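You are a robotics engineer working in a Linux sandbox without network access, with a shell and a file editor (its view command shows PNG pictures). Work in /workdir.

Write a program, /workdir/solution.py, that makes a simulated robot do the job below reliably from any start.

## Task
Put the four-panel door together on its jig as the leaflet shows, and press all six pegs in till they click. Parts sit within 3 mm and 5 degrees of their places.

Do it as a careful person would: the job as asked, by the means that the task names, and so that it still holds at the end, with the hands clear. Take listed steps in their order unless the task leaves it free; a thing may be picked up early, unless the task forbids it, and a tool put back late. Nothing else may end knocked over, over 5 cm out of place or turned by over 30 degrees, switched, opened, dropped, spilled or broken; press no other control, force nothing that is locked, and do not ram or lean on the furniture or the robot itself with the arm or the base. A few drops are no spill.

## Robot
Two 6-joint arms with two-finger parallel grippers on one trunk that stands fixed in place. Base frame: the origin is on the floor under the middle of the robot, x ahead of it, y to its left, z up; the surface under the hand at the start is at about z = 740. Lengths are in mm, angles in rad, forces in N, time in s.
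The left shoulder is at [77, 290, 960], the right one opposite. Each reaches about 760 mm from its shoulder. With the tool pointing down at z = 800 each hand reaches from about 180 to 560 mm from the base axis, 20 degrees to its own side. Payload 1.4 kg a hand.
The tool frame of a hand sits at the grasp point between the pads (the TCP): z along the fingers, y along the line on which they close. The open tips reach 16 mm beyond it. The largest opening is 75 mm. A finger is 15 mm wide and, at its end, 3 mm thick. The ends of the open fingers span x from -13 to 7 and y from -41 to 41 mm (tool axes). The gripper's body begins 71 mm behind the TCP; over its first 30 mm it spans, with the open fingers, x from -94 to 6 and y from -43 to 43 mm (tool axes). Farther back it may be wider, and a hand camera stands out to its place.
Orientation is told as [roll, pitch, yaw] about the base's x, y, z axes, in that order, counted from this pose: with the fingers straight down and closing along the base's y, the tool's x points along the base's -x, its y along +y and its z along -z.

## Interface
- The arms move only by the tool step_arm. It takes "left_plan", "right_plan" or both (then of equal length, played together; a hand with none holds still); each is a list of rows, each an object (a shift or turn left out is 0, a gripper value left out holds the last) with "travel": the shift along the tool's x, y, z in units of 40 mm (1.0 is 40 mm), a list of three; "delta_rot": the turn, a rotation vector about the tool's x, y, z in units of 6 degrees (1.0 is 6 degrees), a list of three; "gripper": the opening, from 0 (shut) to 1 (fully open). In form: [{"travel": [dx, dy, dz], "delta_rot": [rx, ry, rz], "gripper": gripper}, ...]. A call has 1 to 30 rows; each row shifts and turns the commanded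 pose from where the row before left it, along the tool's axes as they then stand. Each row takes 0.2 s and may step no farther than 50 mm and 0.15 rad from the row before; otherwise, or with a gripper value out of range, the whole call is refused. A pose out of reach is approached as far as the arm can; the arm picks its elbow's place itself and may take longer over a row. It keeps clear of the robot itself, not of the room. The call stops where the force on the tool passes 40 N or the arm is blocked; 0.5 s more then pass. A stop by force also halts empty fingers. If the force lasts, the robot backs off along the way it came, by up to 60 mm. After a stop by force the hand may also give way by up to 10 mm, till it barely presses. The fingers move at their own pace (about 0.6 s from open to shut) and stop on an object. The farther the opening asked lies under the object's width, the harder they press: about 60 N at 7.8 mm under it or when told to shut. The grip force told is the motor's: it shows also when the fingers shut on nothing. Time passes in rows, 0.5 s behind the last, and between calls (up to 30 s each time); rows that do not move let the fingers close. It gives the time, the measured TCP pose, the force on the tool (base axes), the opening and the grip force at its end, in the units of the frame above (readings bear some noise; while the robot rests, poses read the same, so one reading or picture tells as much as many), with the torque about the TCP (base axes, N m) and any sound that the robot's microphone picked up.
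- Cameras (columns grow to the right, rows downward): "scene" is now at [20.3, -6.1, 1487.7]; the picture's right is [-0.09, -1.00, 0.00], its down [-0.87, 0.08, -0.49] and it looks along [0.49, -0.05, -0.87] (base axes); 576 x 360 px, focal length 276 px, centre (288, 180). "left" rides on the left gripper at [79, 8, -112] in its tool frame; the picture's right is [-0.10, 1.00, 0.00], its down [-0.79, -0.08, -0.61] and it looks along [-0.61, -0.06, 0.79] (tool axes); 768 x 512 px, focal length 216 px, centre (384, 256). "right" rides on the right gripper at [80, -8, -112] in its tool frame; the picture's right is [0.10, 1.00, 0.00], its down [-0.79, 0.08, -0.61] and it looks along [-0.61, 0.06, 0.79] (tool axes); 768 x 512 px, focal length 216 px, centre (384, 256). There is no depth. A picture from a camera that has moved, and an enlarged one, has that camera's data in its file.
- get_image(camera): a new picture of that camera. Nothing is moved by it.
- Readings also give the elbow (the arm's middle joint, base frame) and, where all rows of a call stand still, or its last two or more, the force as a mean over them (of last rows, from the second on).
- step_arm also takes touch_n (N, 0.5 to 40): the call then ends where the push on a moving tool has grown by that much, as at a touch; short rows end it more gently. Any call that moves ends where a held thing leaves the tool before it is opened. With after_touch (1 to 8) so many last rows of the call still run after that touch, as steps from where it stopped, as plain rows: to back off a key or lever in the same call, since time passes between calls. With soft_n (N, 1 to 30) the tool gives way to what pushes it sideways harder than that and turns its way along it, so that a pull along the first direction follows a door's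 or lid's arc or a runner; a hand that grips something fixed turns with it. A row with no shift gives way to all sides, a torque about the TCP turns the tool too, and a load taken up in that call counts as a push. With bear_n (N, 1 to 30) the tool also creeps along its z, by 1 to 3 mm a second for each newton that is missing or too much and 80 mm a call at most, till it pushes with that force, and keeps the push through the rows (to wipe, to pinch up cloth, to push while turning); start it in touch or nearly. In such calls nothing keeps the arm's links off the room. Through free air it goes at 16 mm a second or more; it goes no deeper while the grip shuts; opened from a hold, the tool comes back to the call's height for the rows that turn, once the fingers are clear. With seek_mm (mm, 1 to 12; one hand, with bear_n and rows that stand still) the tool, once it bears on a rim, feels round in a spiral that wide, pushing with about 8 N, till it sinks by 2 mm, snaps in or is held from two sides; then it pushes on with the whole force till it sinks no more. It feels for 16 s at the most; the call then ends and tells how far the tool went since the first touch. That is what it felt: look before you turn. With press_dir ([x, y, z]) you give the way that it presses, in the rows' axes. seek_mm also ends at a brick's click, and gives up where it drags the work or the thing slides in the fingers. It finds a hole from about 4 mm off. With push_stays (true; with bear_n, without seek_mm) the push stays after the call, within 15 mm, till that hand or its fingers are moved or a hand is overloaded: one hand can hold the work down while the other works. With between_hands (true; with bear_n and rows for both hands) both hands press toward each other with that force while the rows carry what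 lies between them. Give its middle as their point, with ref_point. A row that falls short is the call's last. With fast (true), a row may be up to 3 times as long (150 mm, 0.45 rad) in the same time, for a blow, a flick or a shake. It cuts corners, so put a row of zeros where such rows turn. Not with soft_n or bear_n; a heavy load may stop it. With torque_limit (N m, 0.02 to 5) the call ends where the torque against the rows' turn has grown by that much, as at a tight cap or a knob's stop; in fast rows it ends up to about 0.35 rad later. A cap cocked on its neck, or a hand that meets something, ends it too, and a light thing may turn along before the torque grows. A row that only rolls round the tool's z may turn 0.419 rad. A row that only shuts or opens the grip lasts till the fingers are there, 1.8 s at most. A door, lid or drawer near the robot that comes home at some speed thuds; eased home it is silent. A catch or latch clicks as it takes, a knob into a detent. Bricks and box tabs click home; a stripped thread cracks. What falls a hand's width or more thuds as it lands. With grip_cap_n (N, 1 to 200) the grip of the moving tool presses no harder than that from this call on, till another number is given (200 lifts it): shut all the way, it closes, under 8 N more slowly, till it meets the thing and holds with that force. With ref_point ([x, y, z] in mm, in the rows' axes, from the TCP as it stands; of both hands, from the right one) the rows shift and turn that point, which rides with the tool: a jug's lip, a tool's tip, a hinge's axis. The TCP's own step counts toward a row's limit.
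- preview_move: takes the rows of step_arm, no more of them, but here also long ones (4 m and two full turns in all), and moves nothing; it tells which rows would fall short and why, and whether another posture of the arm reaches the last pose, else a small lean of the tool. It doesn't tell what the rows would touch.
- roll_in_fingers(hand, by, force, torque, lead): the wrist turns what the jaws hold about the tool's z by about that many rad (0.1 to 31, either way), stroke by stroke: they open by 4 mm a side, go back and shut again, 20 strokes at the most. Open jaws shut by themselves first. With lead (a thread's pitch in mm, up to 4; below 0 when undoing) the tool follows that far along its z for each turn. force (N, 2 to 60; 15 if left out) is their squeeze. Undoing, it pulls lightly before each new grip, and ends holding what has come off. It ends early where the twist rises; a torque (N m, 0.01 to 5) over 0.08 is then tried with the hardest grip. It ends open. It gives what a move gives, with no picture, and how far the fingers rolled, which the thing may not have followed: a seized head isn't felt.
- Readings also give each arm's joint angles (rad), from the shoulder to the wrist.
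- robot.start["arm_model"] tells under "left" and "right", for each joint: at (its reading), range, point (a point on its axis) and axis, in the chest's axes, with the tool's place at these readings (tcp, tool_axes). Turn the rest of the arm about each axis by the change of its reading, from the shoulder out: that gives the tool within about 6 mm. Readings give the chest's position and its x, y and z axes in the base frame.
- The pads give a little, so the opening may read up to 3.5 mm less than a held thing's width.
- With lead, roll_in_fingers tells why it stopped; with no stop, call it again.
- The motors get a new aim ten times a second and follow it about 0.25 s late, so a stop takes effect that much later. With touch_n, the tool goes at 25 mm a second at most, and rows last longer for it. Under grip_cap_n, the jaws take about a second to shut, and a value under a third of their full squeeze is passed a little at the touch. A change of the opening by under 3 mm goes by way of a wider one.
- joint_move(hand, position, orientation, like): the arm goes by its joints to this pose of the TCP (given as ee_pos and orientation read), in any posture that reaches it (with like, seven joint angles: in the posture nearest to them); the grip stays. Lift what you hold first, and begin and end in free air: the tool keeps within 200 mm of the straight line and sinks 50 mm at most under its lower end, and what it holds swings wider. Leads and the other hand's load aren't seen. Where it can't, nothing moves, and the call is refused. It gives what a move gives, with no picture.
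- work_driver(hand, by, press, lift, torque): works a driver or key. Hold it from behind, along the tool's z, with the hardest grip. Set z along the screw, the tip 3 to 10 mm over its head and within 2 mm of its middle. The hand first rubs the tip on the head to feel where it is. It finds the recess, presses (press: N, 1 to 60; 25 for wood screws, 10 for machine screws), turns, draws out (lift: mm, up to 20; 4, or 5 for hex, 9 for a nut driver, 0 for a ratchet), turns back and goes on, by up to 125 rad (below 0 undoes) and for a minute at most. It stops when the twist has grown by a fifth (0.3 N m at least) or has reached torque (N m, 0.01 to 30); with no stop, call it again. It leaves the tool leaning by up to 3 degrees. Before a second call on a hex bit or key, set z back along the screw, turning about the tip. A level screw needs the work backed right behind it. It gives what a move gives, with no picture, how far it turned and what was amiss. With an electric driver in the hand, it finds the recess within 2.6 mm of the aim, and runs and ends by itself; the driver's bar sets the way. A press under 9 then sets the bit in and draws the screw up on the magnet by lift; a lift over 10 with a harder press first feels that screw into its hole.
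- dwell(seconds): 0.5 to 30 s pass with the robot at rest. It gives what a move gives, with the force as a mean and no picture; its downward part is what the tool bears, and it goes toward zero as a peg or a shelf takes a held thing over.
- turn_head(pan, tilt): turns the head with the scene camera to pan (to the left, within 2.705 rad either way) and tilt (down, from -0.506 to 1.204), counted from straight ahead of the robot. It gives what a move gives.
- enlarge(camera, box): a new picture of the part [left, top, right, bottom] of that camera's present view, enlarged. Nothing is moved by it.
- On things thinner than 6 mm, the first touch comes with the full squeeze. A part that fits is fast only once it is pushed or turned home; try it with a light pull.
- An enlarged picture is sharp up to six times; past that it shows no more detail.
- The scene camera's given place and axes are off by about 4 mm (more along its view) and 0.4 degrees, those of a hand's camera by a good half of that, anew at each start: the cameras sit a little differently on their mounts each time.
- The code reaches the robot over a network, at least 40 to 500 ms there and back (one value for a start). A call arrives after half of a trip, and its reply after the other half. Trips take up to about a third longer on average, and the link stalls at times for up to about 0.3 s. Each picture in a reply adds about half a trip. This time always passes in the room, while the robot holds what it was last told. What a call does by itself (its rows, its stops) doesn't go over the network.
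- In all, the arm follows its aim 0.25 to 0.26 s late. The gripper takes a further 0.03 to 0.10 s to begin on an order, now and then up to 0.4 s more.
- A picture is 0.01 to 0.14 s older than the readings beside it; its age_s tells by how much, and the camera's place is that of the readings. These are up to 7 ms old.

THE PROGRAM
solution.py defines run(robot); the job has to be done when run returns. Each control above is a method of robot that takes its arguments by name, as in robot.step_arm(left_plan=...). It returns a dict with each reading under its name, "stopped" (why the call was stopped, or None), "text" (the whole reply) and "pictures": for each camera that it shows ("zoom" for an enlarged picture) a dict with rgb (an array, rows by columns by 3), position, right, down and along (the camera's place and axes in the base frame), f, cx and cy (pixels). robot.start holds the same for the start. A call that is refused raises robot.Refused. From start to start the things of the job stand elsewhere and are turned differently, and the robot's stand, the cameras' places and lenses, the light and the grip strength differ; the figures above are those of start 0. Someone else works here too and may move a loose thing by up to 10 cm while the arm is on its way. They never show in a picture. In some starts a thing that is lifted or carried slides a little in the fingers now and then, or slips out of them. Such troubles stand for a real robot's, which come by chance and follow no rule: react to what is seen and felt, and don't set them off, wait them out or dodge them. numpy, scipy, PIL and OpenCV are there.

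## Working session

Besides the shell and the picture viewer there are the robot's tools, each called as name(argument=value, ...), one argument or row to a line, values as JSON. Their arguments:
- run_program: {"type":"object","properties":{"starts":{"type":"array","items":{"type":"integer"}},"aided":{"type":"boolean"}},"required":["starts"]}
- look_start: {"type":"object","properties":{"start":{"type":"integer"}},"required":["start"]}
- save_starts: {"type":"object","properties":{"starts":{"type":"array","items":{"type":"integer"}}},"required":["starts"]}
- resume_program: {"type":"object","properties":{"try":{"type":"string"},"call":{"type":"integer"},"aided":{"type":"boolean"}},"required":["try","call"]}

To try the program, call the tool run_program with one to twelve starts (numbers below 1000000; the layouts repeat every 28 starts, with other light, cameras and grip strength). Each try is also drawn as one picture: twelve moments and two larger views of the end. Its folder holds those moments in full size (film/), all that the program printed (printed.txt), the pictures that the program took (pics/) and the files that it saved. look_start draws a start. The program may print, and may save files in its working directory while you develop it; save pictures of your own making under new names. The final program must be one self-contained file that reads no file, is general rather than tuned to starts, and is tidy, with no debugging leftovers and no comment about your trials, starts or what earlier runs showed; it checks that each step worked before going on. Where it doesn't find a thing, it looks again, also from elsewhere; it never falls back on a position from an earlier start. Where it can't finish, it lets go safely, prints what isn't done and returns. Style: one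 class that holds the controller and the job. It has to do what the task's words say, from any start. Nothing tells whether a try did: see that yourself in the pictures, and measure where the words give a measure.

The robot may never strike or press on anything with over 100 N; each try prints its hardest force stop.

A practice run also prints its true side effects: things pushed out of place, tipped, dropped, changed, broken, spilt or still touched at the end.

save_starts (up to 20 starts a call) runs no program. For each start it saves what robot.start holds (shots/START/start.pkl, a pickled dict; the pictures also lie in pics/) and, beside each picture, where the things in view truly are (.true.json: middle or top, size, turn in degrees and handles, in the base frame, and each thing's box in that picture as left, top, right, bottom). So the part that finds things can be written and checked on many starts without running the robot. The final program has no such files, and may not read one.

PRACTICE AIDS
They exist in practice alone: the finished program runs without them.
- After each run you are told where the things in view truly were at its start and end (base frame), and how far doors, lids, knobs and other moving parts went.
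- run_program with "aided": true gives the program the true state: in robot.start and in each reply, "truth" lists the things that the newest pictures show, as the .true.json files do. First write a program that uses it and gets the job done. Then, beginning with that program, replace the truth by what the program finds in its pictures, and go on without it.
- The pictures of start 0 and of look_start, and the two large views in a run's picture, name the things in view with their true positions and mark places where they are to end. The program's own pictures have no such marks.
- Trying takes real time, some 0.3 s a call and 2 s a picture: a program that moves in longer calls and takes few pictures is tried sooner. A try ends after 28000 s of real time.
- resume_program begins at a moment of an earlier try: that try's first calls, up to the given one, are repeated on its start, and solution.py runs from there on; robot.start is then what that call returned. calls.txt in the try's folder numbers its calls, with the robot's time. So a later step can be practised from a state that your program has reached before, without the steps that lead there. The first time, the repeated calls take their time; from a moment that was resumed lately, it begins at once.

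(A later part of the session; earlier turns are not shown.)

```bash
cd /workdir && cat src/20_vision.py src/30_kin.py
```

```text
    # ---------------------------------------------------------------- fitting pictures

    @staticmethod
    def camera_pose(picture):
        T = np.eye(4)
        T[:3, :3] = Rotation.from_matrix(
            np.stack([picture[k] for k in ("right", "down", "along")], 1)).as_matrix()
        T[:3, 3] = picture["position"]
        return T

    @staticmethod
    def project(picture, camera, points):
        p = (np.asarray(points, float) - camera[:3, 3]) @ camera[:3, :3]
        return p[..., :2] / np.maximum(p[..., 2:], 1) * picture["f"] + (picture["cx"], picture["cy"])

    @staticmethod
    def rays(picture, camera, pixels):
        d = (np.asarray(pixels, float) - (picture["cx"], picture["cy"])) / picture["f"]
        return np.concatenate([d, np.ones_like(d[..., :1])], -1) @ camera[:3, :3].T

    @staticmethod
    def sample(image, pixels):
        """Image values at pixel positions of any array shape."""
        at = (np.asarray(pixels) - .5).astype(np.float32).reshape(-1, 2)
        grid = np.resize(at, (len(at) // 1024 + 1, 1024, 2))
        out = cv2.remap(image, grid, None, cv2.INTER_LINEAR, borderMode=cv2.BORDER_REPLICATE)
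        return out.reshape(-1, *image.shape[2:])[:len(at)].reshape(*np.shape(pixels)[:-1], *image.shape[2:])

    @staticmethod
    def chroma(rgb):
        log = np.log(np.maximum(rgb, 0) + 2)
        return np.stack([log[..., 0] - log[..., 1], log[..., 2] - log[..., 1], log[..., 1]], -1)

    @staticmethod
    def mismatch(colour, material):
        """Squared distance of a chroma from a material's."""
        return (((colour[..., :2] - COLOUR[material, :2]) / SPREAD[material]) ** 2).sum(-1)

    def colour_cast(self, rgb):
        """Channel gains that bring the table, the largest greenish area, to its own colour."""
        colour = self.chroma(cv2.blur(rgb, (5, 5)).astype(np.float32))[::3, ::3].reshape(-1, 3)
        colour = colour[(colour[:, 2] > 4.0) & (colour[:, 2] < 5.45)]
        green = colour[(colour[:, 0] + .6 * colour[:, 1] < -.09) & (colour[:, 0] < .06)]
        a, b = np.median(green[:, :2], 0) - COLOUR[TABLE, :2] if len(green) > 100 else (0, 0)
        return np.exp([-a, 0, -b]).astype(np.float32)

    @staticmethod
    def cast(origin, directions, things):
        """Depth, material, face normal and owner of what each ray meets first."""
        with np.errstate(divide="ignore", invalid="ignore"):
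            depth = np.where(directions[:, 2] < 0, (TABLE_Z - origin[2]) / directions[:, 2], 1e5)
            material, owner = np.full(len(depth), TABLE), np.full(len(depth), -1)
            normal = np.tile([0., 0, 1], (len(depth), 1))
            along = unit(directions)
            for index, thing in enumerate(things):
                form = SHAPES[thing.kind]
                corners = apply(thing.pose, form.corners) - origin
                middle = corners.mean(0)
                size = ((corners - middle) ** 2).sum(1).max()
                near = np.flatnonzero(middle @ middle - (along @ middle) ** 2 < size)
                for plane, stuff in zip(form.planes @ inv(thing.pose), form.materials):
                    rate = directions[near] @ plane[:, :3].T
                    t = -(plane[:, :3] @ origin + plane[:, 3]) / rate
                    entries = np.where(rate < 0, t, -np.inf)
                    enter, leave = entries.max(1), np.where(rate >= 0, t, np.inf).min(1)
                    hit = (enter < leave) & (enter > 0) & (enter < depth[near])
                    at = near[hit]
                    depth[at], material[at], owner[at] = enter[hit], stuff, index
                    normal[at] = unit(plane[entries[hit].argmax(1), :3])
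        return depth, material, normal, owner

    @staticmethod
    def peg_outline(peg, eye):
        """Points and directions along both sides of a peg and round its visible ends."""
        axis = peg.pose[:3, 2]
        side = unit(np.cross(axis, peg.pose[:3, 3] - eye))
        away = np.cross(side, axis)
        rows = [np.r_[peg.pose[:3, 3] + axis * h + side * s * PEG_RADIUS, axis * s]
                for h in np.arange(3, PEG_LENGTH - 2, 1.0) for s in (-1, 1)]
        for height, sign in ((0, -1), (PEG_LENGTH, 1)):
            for a in np.linspace(-.7, .7, 7):
                rim = sign * (away * np.cos(a) + side * np.sin(a)) * (PEG_RADIUS - 1)
                rows.append(np.r_[peg.pose[:3, 3] + axis * height + rim, unit(np.cross(rim, axis)) * -sign])
        return np.array(rows)

    def expected_edges(self, picture, camera, things, tracked):
        """The edge points of the tracked things that should show, and what lies on either side."""
        eye, rows = camera[:3, 3], []
        for index, thing in enumerate(things):
            if not any(thing is t for t in tracked):
                continue
            form, R = SHAPES[thing.kind], thing.pose[:3, :3]
            if thing.kind == "peg":
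                outline = self.peg_outline(thing, eye)
                rows.append(np.c_[outline, np.tile([index, PEG], (len(outline), 1))])
                continue
            view = apply(inv(thing.pose), eye) - form.edges[:, :3]
            facing = ((view * form.edges[:, 6:9]).sum(1) > 0) | ((view * form.edges[:, 9:]).sum(1) > 0)
            for part, inner in ((form.edges[facing], -1), (form.rims, HOLE)):
                rows.append(np.c_[apply(thing.pose, part[:, :3]), part[:, 3:6] @ R.T,
                                  np.tile([index, inner], (len(part), 1))])
        rows = np.vstack(rows)
        pixel = self.project(picture, camera, rows[:, :3])
        depth = (rows[:, :3] - eye) @ camera[:3, 2]
        size = np.array(picture["rgb"].shape[1::-1])
        keep = (depth > 30) & (pixel > 5).all(1) & (pixel < size - 5).all(1)
        rows, pixel, depth = rows[keep], pixel[keep], depth[keep]
        point, owner, inner = rows[:, :3], rows[:, 6].astype(int), rows[:, 7].astype(int)
        along = self.project(picture, camera, point + .1 * rows[:, 3:6]) - pixel
        across = unit(along)[:, ::-1] * (1, -1)
        step = (.5 * picture["f"] / depth)[:, None] * across
        hits = [self.cast(eye, self.rays(picture, camera, pixel + s * step), things) for s in (-1, 1)]
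        (d0, m0, n0, o0), (d1, m1, n1, o1) = hits
        own0, own1 = (o0 == owner) & (abs(d0 - depth) < 4), (o1 == owner) & (abs(d1 - depth) < 4)
        shows = (own0 | own1) & (np.minimum(d0, d1) > depth - 3)
        shows = np.where(inner == PEG, np.minimum(d0, d1) > depth - 4.5, shows)
        m0, m1 = np.where(inner == PEG, PEG, m0), np.where(inner == HOLE, HOLE, m1)
        m0, m1 = np.where(inner == HOLE, WOOD, m0), np.where((inner == HOLE) & ~own0, WOOD, m1)
        slope = n1[:, 2] - n0[:, 2]
        keep = shows & (m0 != GRIPPER) & (m1 != GRIPPER) & ((m0 != m1) | (abs(slope) > .5))
        keep &= (np.linalg.norm(along, axis=1) * depth / picture["f"] > .03) & (np.maximum(d0, d1) < 3e3)
        keep &= (m0 != m1) | (m0 == WOOD) | (m0 == ORANGE) | (m0 == RACK)
        step_up = COLOUR[m1, 2] - COLOUR[m0, 2] + .45 * slope
        return SimpleNamespace(point=point[keep], pixel=pixel[keep], across=across[keep], owner=owner[keep],
                               before=m0[keep], after=m1[keep], step=step_up[keep])

    def match_edges(self, picture, edges, reach):
        """Offset of each expected edge along its normal, and the trust in it."""
        pitch = max(1.0, reach / 10)
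        image = cv2.GaussianBlur(picture["image"], (0, 0), .7 * pitch)
        offsets = np.arange(-round(reach / pitch) - 4, round(reach / pitch) + 5) * pitch
        line = edges.pixel[:, None] + offsets[None, :, None] * edges.across[:, None]
        aside = edges.across[:, None, ::-1] * (1, -1) * 1.3 * pitch
        profile = sum(self.sample(image, line + k * aside) for k in (-1, 0, 1)) / 3
        opponent = profile @ np.array([[.33, 2.5, 0], [.34, -2.5, -1.5], [.33, 0, 1.5]], np.float32)
        slope = np.linalg.norm(opponent[:, 4:-2] - opponent[:, 2:-4], axis=-1)
        left, peak, right = slope[:, :-2], slope[:, 1:-1], slope[:, 2:]
        before = self.chroma(profile[:, :-8] + profile[:, 1:-7] + profile[:, 2:-6])
        after = self.chroma(profile[:, 6:-2] + profile[:, 7:-1] + profile[:, 8:])
        crease = (edges.before == edges.after)[:, None]
        rise = after[..., 2] - before[..., 2]
        cost = self.mismatch(before, edges.before[:, None]) + self.mismatch(after, edges.after[:, None])
        cost += ((rise - edges.step[:, None]) / .35) ** 2
        cost += 20 * (crease & (rise * np.sign(edges.step[:, None]) < .07))
        contrast = peak / (profile[:, 4:-4].mean(-1) + 15)
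        score = 2 * np.log(contrast + 1e-3) - cost / 2 - 1.5 * (offsets[4:-4] / reach) ** 2
        score[(peak < left) | (peak < right)] = -1e3
        best = np.arange(len(score)), score.argmax(1)
        bend = np.minimum(left[best] + right[best] - 2 * peak[best], -1e-3)
        offset = offsets[4:-4][best[1]] + pitch * np.clip((left[best] - right[best]) / (2 * bend), -.5, .5)
        trust = np.clip(contrast[best] / .15 - .25, 0, 1) * np.clip((16 - cost[best]) / 8, 0, 1)
        return offset, trust * (score[best] > -100) * np.where(crease[:, 0], .5, 1)

    def likeness(self, picture, blur):
        """One map for each material: how much each pixel looks like it."""
        colour = self.chroma(cv2.GaussianBlur(picture["image"], (0, 0), 1.0))
        maps = np.stack([np.exp(-self.mismatch(colour, m) / 2 - ((colour[..., 2] - 4.9 - COLOUR[m, 2]) / .45) ** 2 / 2)
                         / SPREAD[m].prod() for m in range(len(COLOUR))], -1)
        maps[..., HOLE] = 0
        maps[..., WOOD] += maps[..., FENCE]
        maps[..., FENCE] = 0
        maps /= maps.sum(-1, keepdims=True) + .5
        maps[..., FENCE] = maps[..., WOOD]
        return cv2.GaussianBlur(maps.astype(np.float32), (0, 0), blur)

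    def aim_roughly(self, picture, camera, things, tracked, pivot, span):
        """Turn the camera about the pivot, up to span rad, till the outlines fall into place."""
        edges = self.expected_edges(picture, camera, things, tracked)
        pick = np.flatnonzero((edges.before != edges.after) & (edges.after != HOLE))
        if len(pick) < 20:
            return camera
        pick = pick[::len(pick) // 300 + 1]
        point, across = edges.point[pick], edges.across[pick]
        for width, blur in ((span, 2.5), (span / 4, 1.5)):
            maps = self.likeness(picture, blur)
            height, length = maps.shape[:2]
            steps = np.linspace(-width, width, 15)
            turns = np.array(list(itertools.product(steps, steps, steps[1::2])))
            local = np.einsum("kji,nj->kni", Rotation.from_rotvec(turns).as_matrix(), point - pivot) + pivot
            pixel, score = self.project(picture, camera, local), 0
            for side, own, other in ((-1, edges.before, edges.after), (1, edges.after, edges.before)):
                at = np.clip(pixel + side * 1.6 * blur * across, 0, (length - 1, height - 1)).astype(int)
                score += (maps[at[..., 1], at[..., 0], own[pick]] - maps[at[..., 1], at[..., 0], other[pick]]).mean(1)
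            best = turns[np.argmax(score - .03 * ((turns / span) ** 2).sum(1))]
            camera = pose(pivot, best) @ pose(-pivot) @ camera
        return camera

    def fit(self, pictures, camera, doubt, things, tracked, reaches=(12, 6, 3, 2)):
        """Refine the camera and the tracked things; each gets the share of its edges that was found.

        doubt is a square root of the camera's covariance (mm and rad, base axes). A thing's own doubt
        is in its own axes, or None where it is known. Things that ride on the hand follow the camera.
        """
        free = [t for t in tracked if t.doubt is not None]
        scale = block_diag(doubt, *[t.doubt for t in free])
        total, H = np.zeros(len(scale)), np.eye(len(scale))
        for reach in reaches:
            found = []
            for picture in pictures:
                edges = self.expected_edges(picture, camera, things, tracked)
                if len(edges.point):
                    span = reach * max(1, picture.get("zoom", 1) ** .7)
                    offset, edges.trust = self.match_edges(picture, edges, span)
                    edges.target = (edges.pixel * edges.across).sum(1) + offset
                    edges.local = np.array([apply(inv(t.pose), edges.point) for t in things])[
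                        edges.owner, np.arange(len(offset))]
                    edges.picture, edges.noise = picture, span / reach * .5
                    found.append(edges)
            if not found:
                break
            for tight in (.7, .5, .35, .3):
                H, g = np.eye(len(scale)), -total
                for edges in found:
                    J, edges.error = self.edge_errors(edges, camera, things, free)
                    weight = edges.trust / (1 + (edges.error / (2 * edges.noise * reach * tight)) ** 2) ** 2
                    J = J @ scale
                    H += J.T @ (J * weight[:, None]) / (2 * edges.noise) ** 2
                    g -= J.T @ (weight * edges.error) / (2 * edges.noise) ** 2
                step = np.linalg.solve(H, g)
                total, change = total + step, scale @ step
                shift = moved(camera, change[:6]) @ inv(camera)
                camera = shift @ camera
                for k, thing in enumerate(free, 1):
                    thing.pose = thing.pose @ pose(change[6 * k:6 * k + 3], change[6 * k + 3:6 * k + 6])
                for thing in things:
                    if thing.rides:
                        thing.pose = shift @ thing.pose
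        spread = np.sqrt(np.diag(scale @ np.linalg.solve(H, scale.T)))
        for k, thing in enumerate(free, 1):
            thing.spread = spread[6 * k:6 * k + 6]
        for index, thing in enumerate(things):
            good = [((abs(e.error) < 2.5 * e.noise) & (e.trust > .2))[(e.owner == index) & (e.before != e.after)]
                    for e in found]
            thing.shown, thing.found = sum(len(k) for k in good), sum(int(k.sum()) for k in good)
        return SimpleNamespace(camera=camera, spread=spread[:6], edges=found)

    def edge_errors(self, edges, camera, things, free):
        """Distances of the model's edge points from the picture's edges, and their derivatives."""
        poses = np.array([t.pose for t in things])[edges.owner]
        arm = np.einsum("nij,nj->ni", poses[:, :3, :3], edges.local) + poses[:, :3, 3] - camera[:3, 3]
        p = arm @ camera[:3, :3]
        lateral = (edges.across * p[:, :2]).sum(1) / p[:, 2]
        picture = edges.picture
        error = lateral * picture["f"] + edges.across @ (picture["cx"], picture["cy"]) - edges.target
        pull = (np.c_[edges.across, -lateral] * picture["f"] / p[:, 2:]) @ camera[:3, :3].T
        J = np.zeros((len(arm), 6 + 6 * len(free)))
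        still = ~np.array([t.rides for t in things])[edges.owner]
        J[:, :6] = -np.c_[pull, np.cross(arm, pull)] * still[:, None]
        for k, thing in enumerate(free, 1):
            own = edges.owner == next(i for i, t in enumerate(things) if t is thing)
            push = pull[own] @ thing.pose[:3, :3]
            J[own, 6 * k:6 * k + 6] = np.c_[push, np.cross(edges.local[own], push)]
        return J, error

    # ---------------------------------------------------------------- arm geometry

    @staticmethod
    def forward(arm, q):
        """TCP pose at joint angles q."""
        s = arm.side
        steps = (pose(arm.base, (0, 0, s * q[0])), pose((SHOULDER, 0, 0), (0, q[1], 0)),
                 pose((0, 0, UPPER_ARM), (0, q[2] - KINK, 0)), pose((0, 0, FOREARM), (0, q[3] + KINK, 0)),
                 pose((0, 0, WRIST_LINK), (s * (q[4] - np.pi / 2), 0, 0)), pose(turn=(0, 0, s * q[5])), pose(TOOL))
        return np.linalg.multi_dot(steps)

    @staticmethod
    def joints(arm, T, offset=0):
        """Joint angles for TCP poses, and how far (rad) they stay from the arm's limits."""
        s = arm.side
        wrist = T[..., :3, 3] - T[..., :3, :3] @ TOOL - arm.base
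        azimuth = np.arctan2(wrist[..., 1], wrist[..., 0])
        c, n = np.cos(azimuth)[..., None], np.sin(azimuth)[..., None]
        ahead, aside, above = c * T[..., 0, :3] + n * T[..., 1, :3], c * T[..., 1, :3] - n * T[..., 0, :3], T[..., 2, :3]
        lean = np.arctan2(ahead[..., 2], above[..., 2]) % (2 * np.pi)
        across = np.cos(lean)[..., None] * ahead - np.sin(lean)[..., None] * above
        out = np.hypot(wrist[..., 0], wrist[..., 1]) - SHOULDER - WRIST_LINK * np.sin(lean)
        up = wrist[..., 2] - WRIST_LINK * np.cos(lean)
        span = np.hypot(out, up)
        bend = np.arccos(np.clip((span ** 2 - UPPER_ARM ** 2 - FOREARM ** 2) / (2 * UPPER_ARM * FOREARM), -1, 1))
        lift = np.arctan2(out, up) - np.arctan2(FOREARM * np.sin(bend), UPPER_ARM + FOREARM * np.cos(bend))
        q = np.stack([s * azimuth, lift, bend + KINK, lean - lift - bend - KINK,
                      np.arccos(np.clip(s * aside[..., 2], -1, 1)), s * np.arctan2(-across[..., 1], across[..., 0])], -1)
        room = np.minimum(q - offset - arm.limits[:, 0], arm.limits[:, 1] - q + offset).min(-1)
        balls = np.einsum("...ij,mj->...mi", T[..., :3, :3], BALLS[:, :3]) + T[..., None, :3, 3]
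        balls[..., 1] = abs(balls[..., 1])
        stand = (np.linalg.norm(np.maximum(balls - STAND, 0), axis=-1) - BALLS[:, 3]).min(-1) - 6
        return q, np.minimum(room, np.minimum(UPPER_ARM + FOREARM - span, stand) / 150)
```

```bash
cd /workdir && cat src/40_motion.py src/50_look.py
```

```text
    def error_basis(self, arm, read, travelled):
        """How the offsets of the tool, the joints and the base show at the TCP."""
        q = self.joints(arm, read)[0]
        here = self.forward(arm, q)
        J = np.array([twist(here, self.forward(arm, q + d)) for d in np.eye(6) * 1e-4]).T * 1e4
        R = read[:3, :3]
        basis = np.c_[block_diag(1.5 * R, .01 * R), JOINT_OFFSET * J, .015 * J[:, 1:4] * np.sin(np.cumsum(q[1:4])),
                      .002 * J * np.clip(arm.slack + (q - arm.q) / BACKLASH, -1, 1), np.diag([6, 6, 1.5, .003, .006, .006])]
        return SimpleNamespace(q=q, basis=basis, local=.003 * J, travelled=travelled)

    def hand_error(self, arm, read):
        """Mean and covariance of the twist from a read pose to the true one, learnt from the looks."""
        looks = arm.looks[-30:]
        ahead = np.linalg.norm(twist(arm.read, read) * LEVER)
        points = looks + [self.error_basis(arm, read, arm.travelled + ahead)]
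        basis, local = np.vstack([p.basis for p in points]), np.vstack([p.local for p in points])
        q, way = np.array([p.q for p in points]), np.array([p.travelled for p in points])
        alike = np.exp(-((q[:, None] - q) ** 2).sum(-1) / (2 * .5 ** 2))
        recent = np.exp(-abs(way[:, None] - way) / 200)
        K = basis @ basis.T + local @ local.T * np.kron(alike, np.ones((6, 6)))
        K += np.kron(recent + .003 * np.eye(len(points)), np.diag([1, 1, .7, .004, .004, .004]) ** 2)
        if not looks:
            return np.zeros(6), K
        gain = np.linalg.solve(K[:-6, :-6], K[:-6, -6:]).T
        return gain @ np.concatenate([p.error for p in looks]), K[-6:, -6:] - gain @ K[:-6, -6:]

    def tool(self, arm):
        """Where the TCP truly is."""
        return moved(arm.read, self.hand_error(arm, arm.read)[0])

    def aim(self, arm, goal):
        """The pose to be read when the TCP is truly at the goal."""
        read = goal
        for _ in range(3):
            read = moved(goal, -self.hand_error(arm, read)[0])
        return read

    # ---------------------------------------------------------------- moving

    def play(self, arm, poses, grip=None, **options):
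        """Send commanded poses, a row each. Returns the reply of the last call."""
        rows, last = [], arm.command
        for T in poses:
            start, change = last, twist(last, T)
            count = int(max(np.linalg.norm(change[:3]) / 48, np.linalg.norm(change[3:]) / .145)) + 1
            for k in range(1, count + 1):
                step, last = inv(last) @ moved(start, change * k / count), moved(start, change * k / count)
                rows.append({"travel": (step[:3, 3] / 40).tolist(),
                             "delta_rot": (Rotation.from_matrix(step[:3, :3]).as_rotvec(degrees=True) / 6).tolist()})
        if grip is not None:
            rows[0]["gripper"] = float(np.clip(grip / 75, 0, 1))
        for k in range(0, len(rows), 30):
            reply = self.note(self.robot.step_arm(**{arm.name + "_plan": rows[k:k + 30]}, **options))
            if reply["stopped"]:
                arm.command = arm.read.copy()
                return reply
        arm.command = last
        return reply

    def follow(self, arm, path, free=True, **options):
        """Lead the joints along a path, ahead of their friction. In free air their lag is learnt."""
        rest, poses, joint = arm.q, [], np.arange(6)
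        for q in path:
            turns = abs(q - rest) > LEAST_TURN
            arm.way, rest = np.where(turns, q > rest, arm.way), np.where(turns, q, rest)
            poses.append(self.forward(arm, q + arm.lag[arm.way, joint]))
        far = abs(rest - arm.q) > .01
        reply = self.play(arm, poses, **options)
        miss = np.linalg.norm(twist(arm.read, self.forward(arm, path[-1])) * LEVER)
        if reply["stopped"] or miss > (20 if free else 45):
            arm.command = arm.read.copy()
            raise Setback("the %s arm was held up" % arm.name)
        if free:
            arm.lag[arm.way, joint] += .4 * far * (path[-1] - arm.q)
            arm.lag = np.clip(arm.lag, LAG - .018, LAG + .018)
        return reply

    def line(self, arm, start, end, stride):
        """Joint angles along the straight line between two read poses, easing in at the end."""
        change = twist(start, end)
        length = np.linalg.norm(change * LEVER * (1, 1, 1, 2, 2, 2))
        shares = np.linspace(0, 1, int(length / stride) + 2)[1:]
        if length * shares[0] > 8:
            shares = np.insert(shares, -1, 1 - 3 / length)
        return [self.joints(arm, moved(start, change * share))[0] for share in shares]

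    def glide(self, arm, *goals, stride=20, **options):
        """Move in straight lines through true poses."""
        stops = [arm.read] + [self.aim(arm, goal) for goal in goals]
        return self.follow(arm, [q for a, b in zip(stops, stops[1:]) for q in self.line(arm, a, b, stride)], **options)

    def settle(self, arm, goal, within=1.0, tries=4):
        """Nudge the TCP till it rests at a true pose. Returns how far off it stays."""
        target = self.aim(arm, goal)
        for _ in range(tries):
            if not within < np.linalg.norm(twist(arm.read, target) * LEVER) < 10:
                break
            self.play(arm, [moved(arm.command, twist(arm.read, target))])
        return np.linalg.norm(twist(arm.read, target) * LEVER)

    def raised(self, arm, T, z=CRUISE_Z):
        """The pose lifted to a height, drawn toward the arm's base where it would be out of reach."""
        T = moved(T, [0, 0, max(z - T[2, 3], 0)])
        inward = unit((arm.base - T[:3, 3]) * (1, 1, 0))
        options = [moved(T, inward * d) for d in range(0, 90, 6)]
        return max(options, key=lambda option: min(self.joints(arm, option)[1], .06))

    def above(self, arm, goal, height):
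        """A true pose within reach, so much higher than the goal."""
        read = self.aim(arm, goal)
        return moved(goal, self.raised(arm, read, read[2, 3] + height)[:3, 3] - read[:3, 3])

    def travel(self, arm, goal, grip=None):
        """Go to a true pose over everything that lies on the table."""
        target = self.aim(arm, goal)
        up, over = self.raised(arm, arm.read), self.raised(arm, target)
        a, b = self.joints(arm, up)[0], self.joints(arm, over)[0]
        count = int(max(abs(b - a) / (.07, .08, .1, .1, .1, .13))) + 1
        swing = [self.forward(arm, a + (b - a) * k / count) for k in range(1, count + 1)]
        path = (self.line(arm, arm.read, up, 25) + [self.joints(arm, self.raised(arm, T))[0] for T in swing]
                + self.line(arm, over, target, 20))
        return self.follow(arm, path, grip=grip)

    def set_grip(self, arm, width, **options):
        return self.play(arm, [arm.command], grip=width, **options)

    def park(self, arm):
        self.travel(arm, pose((190, -arm.side * 520, 1000)) @ DOWN)
        arm.parked = True

    # ---------------------------------------------------------------- looking

    def picture(self, name, whole=None, camera=None, around=None, zoom=1):
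        """A new picture, or an enlarged one of the part of a whole picture around a point."""
        if whole is None:
            picture = dict(self.robot.get_image(camera=name)["pictures"][name])
        else:
            size = np.array(whole["rgb"].shape[1::-1])
            corner = np.clip(self.project(whole, camera, around) - size / zoom / 2, 0, size - size / zoom)
            reply = self.robot.enlarge(camera=name, box=np.r_[corner, corner + size / zoom].tolist())
            picture = dict(reply["pictures"]["zoom"], zoom=zoom)
        picture["image"] = picture["rgb"].astype(np.float32) * self.gains[name]
        return picture

    def eye_from_fingertips(self, arm):
        """Where the hand's camera sits on the tool, by how it sees the open fingertips; None if unclear."""
        picture = self.picture(arm.name, self.robot.start["pictures"][arm.name], arm.mount, (6, 0, 10), 4)
        ys, zs = np.arange(-11, 11, .15), np.arange(2, 30, .15)
        A, b = np.zeros((3, 3)), np.zeros(3)
        for side in (-1, 1):
            tip = np.array([6.2, side * (arm.width / 2 + 1.65), 15.3])
            grid = np.stack(np.broadcast_arrays(tip[0], tip[1] + ys[None], zs[:, None]), -1)
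            patch = self.sample(picture["image"], self.project(picture, arm.mount, grid))
            patch = cv2.GaussianBlur(patch, (0, 0), 1.5).mean(-1)
            ground, finger = np.median(patch[-20:]), np.percentile(patch[:20], 8)
            labels = cv2.connectedComponents((patch < (ground + finger) / 2).astype(np.uint8))[1]
            if finger > .8 * ground or not labels[0].any():
                return None
            rows, columns = np.nonzero(labels == np.bincount(labels[0][labels[0] > 0]).argmax())
            end = rows > rows.max() - 12
            if not 120 < end.sum() < 360 or rows.max() > len(zs) - 20:
                return None
            ray = unit((tip[0], tip[1] + ys[columns[end]].mean(), zs[np.sort(rows)[-8]]) - arm.mount[:3, 3])
            A += np.eye(3) - np.outer(ray, ray)
            b += tip - ray * (ray @ tip)
        eye = np.linalg.solve(A, b)
        return eye if np.linalg.norm(eye - arm.mount[:3, 3]) < 10 else None

    def calibrate(self, arm):
        """Place the hand's camera, from two views of the fingertips that agree."""
        eyes = []
        for k in range(8):
            self.travel(arm, pose((200 + 30 * (k % 2), -arm.side * (300 + 25 * k), 980)) @ DOWN, grip=75)
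            eye = self.eye_from_fingertips(arm)
            if eye is not None:
                alike = [other for other in eyes if np.linalg.norm(other - eye) < .8]
                eyes.append(eye)
                if alike:
                    eyes = [eye, alike[0]]
                    break
        self.trace("eyes", k, np.array(eyes).reshape(-1, 3) - arm.mount[:3, 3])
        if eyes:
            arm.mount[:3, 3] = np.median(eyes, 0)
        self.park(arm)

    @staticmethod
    def hand(arm, tool, rides=True):
        """The fingers and the gripper's body, which hide part of every view."""
        jaw = pose((0, arm.width / 2, 0))
        return [thing("finger", tool @ jaw, rides=rides), thing("palm", tool, rides=rides),
                thing("finger", tool @ np.diag([1.0, -1, 1, 1]) @ jaw, rides=rides)]

    def look(self, arm, targets=(), around=None, zoom=3, learn=True):
        """Locate the hand, what it holds and the things near it. Returns the TCP's pose, or None."""
        error, covariance = self.hand_error(arm, arm.read)
        tool = moved(arm.read, error)
        lever = np.eye(6)
        lever[:3, 3:] = np.cross(tool[:3, :3] @ arm.mount[:3, 3], np.eye(3))
        doubt = lever @ np.linalg.cholesky(covariance + np.diag([1, 1, 1, .004, .004, .004]) ** 2)
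        if arm.held:
            arm.held.pose = tool @ arm.grasp
        pictures = [self.picture(arm.name)]
        if around is not None:
            pictures.append(self.picture(arm.name, pictures[0], tool @ arm.mount, around, zoom))
        near = [t for t in self.things if np.linalg.norm(t.pose[:2, 3] - tool[:2, 3]) < (420 if t.doubt is None else 300)]
        before = [(t.pose, t.doubt) for t in near]
        rough = np.sqrt(covariance.diagonal()[3:].max())
        for span in (0, .05) if rough < .015 else (.14 if rough > .03 else .05,):
            camera = tool @ arm.mount
            for t, (T, own) in zip(near, before):
                t.pose, t.doubt = T, HELD if t.rides else own if not any(t is k for k in targets) else (
                    SWINGS if t.kind == "rail" and t.placed else TOUCHED)
            scene = near + self.hand(arm, tool)
            if span:
                camera = self.aim_roughly(pictures[0], camera, scene, [t for t in near if not t.rides], tool[:3, 3], span)
                for t in scene:
                    t.pose = camera @ inv(tool @ arm.mount) @ t.pose if t.rides else t.pose
            result = self.fit(pictures, camera, doubt * (2 if span else 1), scene, near,
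                              (12, 8, 5, 3, 2) if span else (12, 6, 3, 2) if targets else (7, 4, 2))
            sure = [t for t in near if self.seen(t) and not t.rides]
            worked = sum(t.found for t in sure) > max(40, .35 * sum(t.shown for t in near if not t.rides))
            if worked and all(self.seen(t) or t.shown < 20 for t in targets):
                break
        self.trace("look", arm, pictures, result, near, worked, twist(tool, result.camera @ inv(arm.mount)))
        for t, (T, own) in zip(near, before):
            wanted = t.rides or any(t is k for k in targets)
            wanted |= not t.placed and np.linalg.norm(T[:2, 3] - tool[:2, 3]) < 170
            t.pose, t.doubt = t.pose if worked and wanted and self.seen(t) else T, own
        if not worked:
            return None
        tool = result.camera @ inv(arm.mount)
        if arm.held and self.seen(arm.held):
            arm.grasp = inv(tool) @ arm.held.pose
        if learn:
            arm.looks.append(self.error_basis(arm, arm.read, arm.travelled))
            arm.looks[-1].error = twist(arm.read, tool)
        return tool

    @staticmethod
    def seen(t):
        """Whether the last fit found a thing where it was looked for."""
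        return t.found >= 10 and t.found > .5 * t.shown
```

```bash
cd /workdir && cat src/60_plan.py src/70_handle.py
```

```text
    # ---------------------------------------------------------------- planning

    def room(self, arm, poses):
        """How far the joints stay from their limits at true TCP poses."""
        return self.joints(arm, poses, self.joints(arm, self.tool(arm))[0] - arm.q)[1]

    def gaps(self, points, ignore=None):
        """Distance of points from the things on the table."""
        gap = np.full(points.shape[:-1], 60.0)
        for t in self.things:
            form = SHAPES[t.kind]
            near = (abs(points - t.pose[:3, 3]) < np.linalg.norm(form.corners, axis=1).max() + 60).all(-1)
            if t is not ignore and near.any():
                planes = form.planes @ inv(t.pose)
                depth = np.einsum("ni,bfi->nbf", points[near], planes[..., :3]) + planes[..., 3]
                gap[near] = np.minimum(gap[near], depth.max(-1).min(-1))
        return gap

    def clearance(self, poses, opening, ignore=None):
        """The least room round the hand at each of the poses."""
        jaw = FINGER + (0, opening / 2, 0)
        points = np.einsum("nij,mj->nmi", poses[:, :3, :3], np.vstack([jaw, jaw * (1, -1, 1), BODY])) + poses[:, None, :3, 3]
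        gap = np.minimum(self.gaps(points, ignore), points[..., 2] - TABLE_Z)
        gap[:, -len(BODY):] -= 8
        return gap.min(1)

    def grasp_costs(self, part, places, spare):
        """For each arm and grasp, the cost of holding the part at all these places; inf where it can't."""
        ways = GRASPS[part.kind]
        poses = np.array(places)[:, None] @ ways.poses
        room = np.array([self.room(arm, poses).min(0) for arm in self.arms.values()])
        gap, reached = np.zeros(len(ways.cost)), room.max(0) > .05
        if reached.any():
            gap[reached] = np.min([self.clearance(T[reached], ways.width + spare, part) for T in poses], 0)
        cost = ways.cost + .15 / np.clip(room, .01, .3) + 4 / np.clip(gap, 1, 6)
        return np.where((room > .05) & (gap > 2.5), cost, np.inf)

    def turns_for(self, part, y):
        """The turns, 0 or half round, in which a part may go into its place."""
        if part.kind == "stile":
            return [0]
        if part.kind == "rail":
            return [turn for turn, side in ((0, 1), (np.pi, -1)) if side * part.groove == -np.sign(y)]
        return [0, np.pi]

    def slot_costs(self, part, slot):
        """The cost of each arm and grasp for sliding a part in, by its turn."""
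        kind, x, y = slot
        span = {"rail": (-100, x), "stile": (-158, -147), "panel": (-171, -112), "muntin": (-150, -92)}[kind]
        return {turn: self.grasp_costs(part, [self.jig.pose @ flat(at, y, BOARD, turn) for at in span], 6)
                for turn in self.turns_for(part, y)}

    def free_spots(self, part):
        """Poses on the open table, before the robot, where a part can be passed on or gripped anew."""
        size = SHAPES[part.kind].corners[:, :2].max(0) + 30
        outline = np.array([(x, y, 10) for x in np.linspace(-1, 1, 9) for y in np.linspace(-1, 1, 15)]) * (*size, 1)
        spots = [flat(x, y, TABLE_Z, yaw) for x in range(260, 561, 50) for y in range(-400, 401, 50)
                 for yaw in np.arange(-np.pi, np.pi, np.pi / 6)]
        points = np.array([apply(T, outline) for T in spots])
        return [T for T, gap in zip(spots, self.gaps(points, part).min(1)) if gap > 2]

    def route(self, part, slot):
        """The cheapest way of a part to its place: (cost, arm, grasp, spot to put it down first, turn)."""
        arms, ways = list(self.arms.values()), GRASPS[part.kind].poses
        here, there = self.grasp_costs(part, [part.pose], 20), self.slot_costs(part, slot)
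        routes = [(here + cost, None, turn) for turn, cost in there.items()]
        if there and np.isfinite(here.min()) and min(r[0].min() for r in routes) > 7:
            onward = np.min(list(there.values()), 0)
            spots = np.array(self.free_spots(part))
            reach = np.array([self.room(arm, spots[:, None] @ ways) for arm in arms]).swapaxes(0, 1)
            reach = np.where(reach > .05, .15 / np.clip(reach, .01, .3), np.inf)
            rough = (here + reach).min((1, 2)) + (onward + reach).min((1, 2))
            for spot in spots[np.argsort(rough + np.hypot(spots[:, 0, 3] - 350, spots[:, 1, 3]) / 400)[:20]]:
                cost = self.grasp_costs(part, [spot], 20)
                routes.append((here + cost + (cost + onward).min() + 2, spot, 0))
        cost, spot, turn = min(routes, key=lambda r: r[0].min(), default=(here + np.inf, None, 0))
        arm, way = np.unravel_index(cost.argmin(), cost.shape)
        return SimpleNamespace(part=part, cost=cost.min(), arm=arms[arm], grasp=ways[way], spot=spot, turn=turn)

    # ---------------------------------------------------------------- handling parts

    def use(self, arm):
        """Clear the way for an arm."""
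        for other in self.arms.values():
            if other is not arm and not other.parked:
                self.park(other)
        arm.parked = False

    def sight(self, arm, part, **options):
        """Look at a part that has to be in view."""
        tool = self.look(arm, [part], **options)
        if tool is None or not self.seen(part):
            raise Setback("the %s isn't where it was" % part.kind)
        return tool

    def pick(self, arm, part, grasp):
        """Grip a part and measure how it sits in the fingers."""
        width, planned = GRASPS[part.kind].width, part.pose
        self.use(arm)
        self.travel(arm, self.above(arm, part.pose @ grasp, 65), grip=width + 20)
        self.sight(arm, part)
        self.glide(arm, self.above(arm, part.pose @ grasp, 22))
        self.sight(arm, part)
        if np.linalg.norm(twist(planned, part.pose) * LEVER) > 14:
            raise Setback("the %s lies differently" % part.kind)
        self.glide(arm, part.pose @ grasp, stride=10)
        self.settle(arm, part.pose @ grasp, 1.5, 3)
        self.set_grip(arm, 0, grip_cap_n=20)
        tool = self.look(arm, [part])
        if tool is None or not -4.5 < arm.width - width < 2.5:
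            raise Setback("the fingers missed the %s" % part.kind)
        arm.held, part.rides, arm.grasp = part, True, inv(tool) @ part.pose

    def let_go(self, arm, level, spare):
        """Open the fingers from a part that rests at this height, and rise."""
        part, tool = arm.held, self.tool(arm)
        T = tool @ arm.grasp
        self.set_grip(arm, arm.width + spare)
        part.pose, part.rides, arm.held = flat(*T[:2, 3], level, yaw_of(T)), False, None
        self.glide(arm, self.above(arm, tool, 30), stride=10, free=False)

    def put_down(self, arm, spot):
        part = arm.held
        self.travel(arm, self.above(arm, spot @ inv(arm.grasp), 25))
        self.look(arm)
        self.glide(arm, moved(spot, [0, 0, -2]) @ inv(arm.grasp), stride=8, free=False)
        self.let_go(arm, spot[2, 3], 18)
        self.look(arm, [part])

    def bring(self, slot):
        """Pick up a part for a place on the jig, by way of the table if need be. Returns the arm that holds it."""
        for _ in range(4):
            loose = [t for t in self.things if t.kind == slot[0] and not t.placed]
            route = min((self.route(part, slot) for part in loose), key=lambda r: r.cost)
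            self.trace("route", slot, route.cost, route.arm.name, route.part.pose[:2, 3], route.grasp[:3, 3], route.grasp[:3, 2],
                       route.spot is not None and (route.spot[:2, 3], yaw_of(route.spot)))
            if not np.isfinite(route.cost):
                raise Setback("no %s is within reach" % slot[0])
            arm, part = route.arm, route.part
            self.pick(arm, part, route.grasp)
            if route.spot is None:
                arm.grasp = arm.grasp @ flat(0, 0, 0, route.turn)
                part.groove *= round(np.cos(route.turn))
                return arm
            self.put_down(arm, route.spot)
        raise Setback("the %s can't be gripped the right way" % slot[0])

    def held_at(self, arm, lead, x, y, yaw=0, z=-2):
        """The TCP's pose with the point lead ahead of the held part's middle at (x, y) on the jig; yaw in degrees."""
        return self.jig.pose @ flat(x, y, BOARD + z, np.radians(yaw)) @ flat(-lead, 0) @ inv(arm.grasp)

    def on_jig(self, part, point=(0, 0, 0)):
        return apply(inv(self.jig.pose) @ part.pose, point)

    def rails(self):
        """The rails on the jig, from right to left."""
        return sorted((t for t in self.things if t.kind == "rail" and t.placed), key=lambda t: self.on_jig(t)[1])

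    def enter_rail(self, arm, slot):
        """Put one corner of the tenon into the mortise, bring it to that side, then straighten and push."""
        part, (_, home, y) = arm.held, slot

        def goal(x, aside, yaw=0, z=-2):
            return self.held_at(arm, RAIL_END, x, y + aside, yaw, z)

        self.travel(arm, goal(-24, 3, 8, 28))
        self.look(arm)
        for _ in range(4):
            self.glide(arm, goal(-22, 3, 8, 7))
            self.look(arm)
            self.glide(arm, goal(-17, 3, 8, -5), stride=5, free=False)
            self.glide(arm, goal(8, 3, 8), stride=4, free=False)
            self.glide(arm, goal(8, -6, 8), goal(12, -5, 2), goal(18, -3), goal(27, 0), stride=3, free=False)
            self.look(arm, learn=False)
            self.trace("rail", part)
            if self.on_jig(part)[0] > home - 2:
                self.glide(arm, goal(22, 0, -np.sign(y), -1), stride=3, free=False)
                self.let_go(arm, TABLE_Z + BOARD, 12)
                return
            self.glide(arm, goal(-15, 0, 0, 0), stride=6, free=False)
        raise Setback("the rail's tenon doesn't go in")

    def enter_between_rails(self, arm, slot):
        """Lead a panel or muntin in between the rails' tenons, outer corner first, and on into the grooves."""
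        part, side = arm.held, int(np.sign(slot[2]))
        lead, rails = 27.3 if part.kind == "panel" else 4.6, self.rails()

        def goal(x, y, yaw=0, z=0):
            return self.held_at(arm, lead, x, y, -side * yaw, z)

        self.travel(arm, goal(-146, slot[2], 6, 28))
        self.look(arm, rails)
        for _ in range(4):
            self.glide(arm, goal(-145, slot[2], 6, 7))
            self.look(arm, rails)
            inner, outer = self.on_jig(rails[1], (-RAIL_END, 0, 0)), self.on_jig(rails[1 + side], (-RAIL_END, 0, 0))
            play = side * (outer[1] - inner[1]) - 2 * (TENON_SIDE + TONGUE_SIDE)
            first = outer[1] - side * (TENON_SIDE + TONGUE_SIDE + max(3, play / 2))
            middle = inner[1] + side * (TENON_SIDE + TONGUE_SIDE + max(2, play / 2))
            x = max(inner[0], outer[0])
            self.trace("play", inner, outer, play)
            self.glide(arm, goal(x - 11, first, 6, -1.5), stride=5, free=False)
            self.glide(arm, goal(x + 1, first, 6), goal(x + 1, middle + side, 6), goal(x + 10, middle),
                       goal(-84, (2 * middle + slot[2]) / 3), stride=3, free=False)
            self.look(arm, rails, learn=False)
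            self.trace("entered", part, *rails)
            if self.on_jig(part, (lead, 0, 0))[0] > -98:
                self.let_go(arm, TABLE_Z + BOARD, 8)
                return
            self.glide(arm, goal(-143, middle, 0, 0), stride=6, free=False)
        raise Setback("the %s doesn't go in between the rails" % part.kind)

    def enter_stile(self, arm):
        """Lead the stile aslant onto the three tenons, one after the other. Each that is in follows it sideways."""
        part, rails = arm.held, self.rails()
        side = 1 if inv(arm.grasp)[1, 3] > 0 else -1
        tips = [self.on_jig(rail, (-RAIL_END, 0, 0)) for rail in rails]

        def goal(k, depth, aside, slant, z=-.5):
            T = flat(tips[k + 1][0] + depth, tips[k + 1][1] + aside, BOARD + z, side * np.radians(slant))
            return self.jig.pose @ T @ flat(-17, -k * RAIL_PITCH) @ inv(arm.grasp)

        def mortise(k):
            return self.on_jig(part, (17, k * RAIL_PITCH, 0)) - tips[k + 1]

        self.travel(arm, goal(-side, -8, 0, 4, 25))
        self.look(arm)
        self.glide(arm, goal(-side, -6, 0, 4, 6))
        self.look(arm)
        self.glide(arm, goal(-side, -6, 0, 4, -1.5), stride=5, free=False)
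        for k, slant, deep, last in ((-side, 4, 11.5, 4), (0, 3.6, 10.5, 3.2), (side, 2.4, 11.5, 0)):
            offset = 0
            for aside in (0, 0, .8, -.8, 0, 1.6, -1.6, .8, -.8, 2.4, -2.4):
                for _ in range(4):
                    self.glide(arm, goal(k, 3.5, aside + offset, slant), stride=2, free=False)
                    self.look(arm, learn=False)
                    miss = mortise(k)[1] - aside
                    self.trace("  at", k, aside, offset, mortise(k), part)
                    if abs(miss) < .5:
                        break
                    offset -= .8 * miss
                self.glide(arm, goal(k, deep, aside + offset, last), stride=2, free=False)
                self.look(arm, learn=False)
                self.trace("tapped", k, mortise(k), part)
                if mortise(k)[0] > 7.6:
                    break
            else:
                raise Setback("the stile doesn't go onto the tenons")
        self.let_go(arm, TABLE_Z + BOARD, 6)

    def push(self, start, end, targets):
        """Move the shut fingertips over the board from start to end, both on the jig, and lift them again."""
        heading = np.arctan2(end[1] - start[1], end[0] - start[0])
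        ways = [(arm, self.jig.pose, heading + turn, tilt) for arm in self.arms.values()
                for turn in (np.pi / 2, -np.pi / 2) for tilt in np.arange(-.3, .65, .1)]

        def tips(way, at, z=0):
            T = grasp_pose(0, 0, *way[2:], 4 + z)
            return self.jig.pose @ moved(T, np.r_[at - apply(T, (0, 0, 12))[:2], BOARD])

        def cost(way):
            room = self.room(way[0], np.array([tips(way, start), tips(way, end)])).min()
            gap = self.clearance(tips(way, start)[None], 0)[0]
            return .15 / np.clip(room, 1e-3, .3) + 4 / np.clip(gap, .1, 6) + 4 * (way[3] - .2) ** 2 + 2 * way[0].parked

        way = min(ways, key=cost)
        arm = way[0]
        self.trace("push", arm.name, way[2:], cost(way))
        self.use(arm)
        self.travel(arm, tips(way, start, 22), grip=0)
        self.look(arm, targets)
        self.glide(arm, tips(way, start), stride=10)
        self.glide(arm, tips(way, end), stride=4, free=False)
        back = end + unit(start - end) * 12
        self.glide(arm, tips(way, back), tips(way, back, 35), stride=10, free=False)
        return arm

    def push_home(self, part, slot):
        """Push a panel or muntin along the rails till it sits."""
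        rear = SHAPES[part.kind].corners[:, 0].max() + 3
        for extra in (8, 14, 22):
            x, y, _ = self.on_jig(part)
            arm = self.push(np.array([x - rear - 8, y]), np.array([slot[1] - rear + extra, slot[2]]), [part] + self.rails())
            part.pose = self.jig.pose @ flat(*slot[1:], BOARD)
            self.look(arm, [part] + self.rails())
            self.trace("pushed", part, *self.rails())
            if self.seen(part) and self.on_jig(part)[0] > slot[1] - 2:
                return
        raise Setback("the %s doesn't go home" % part.kind)
```

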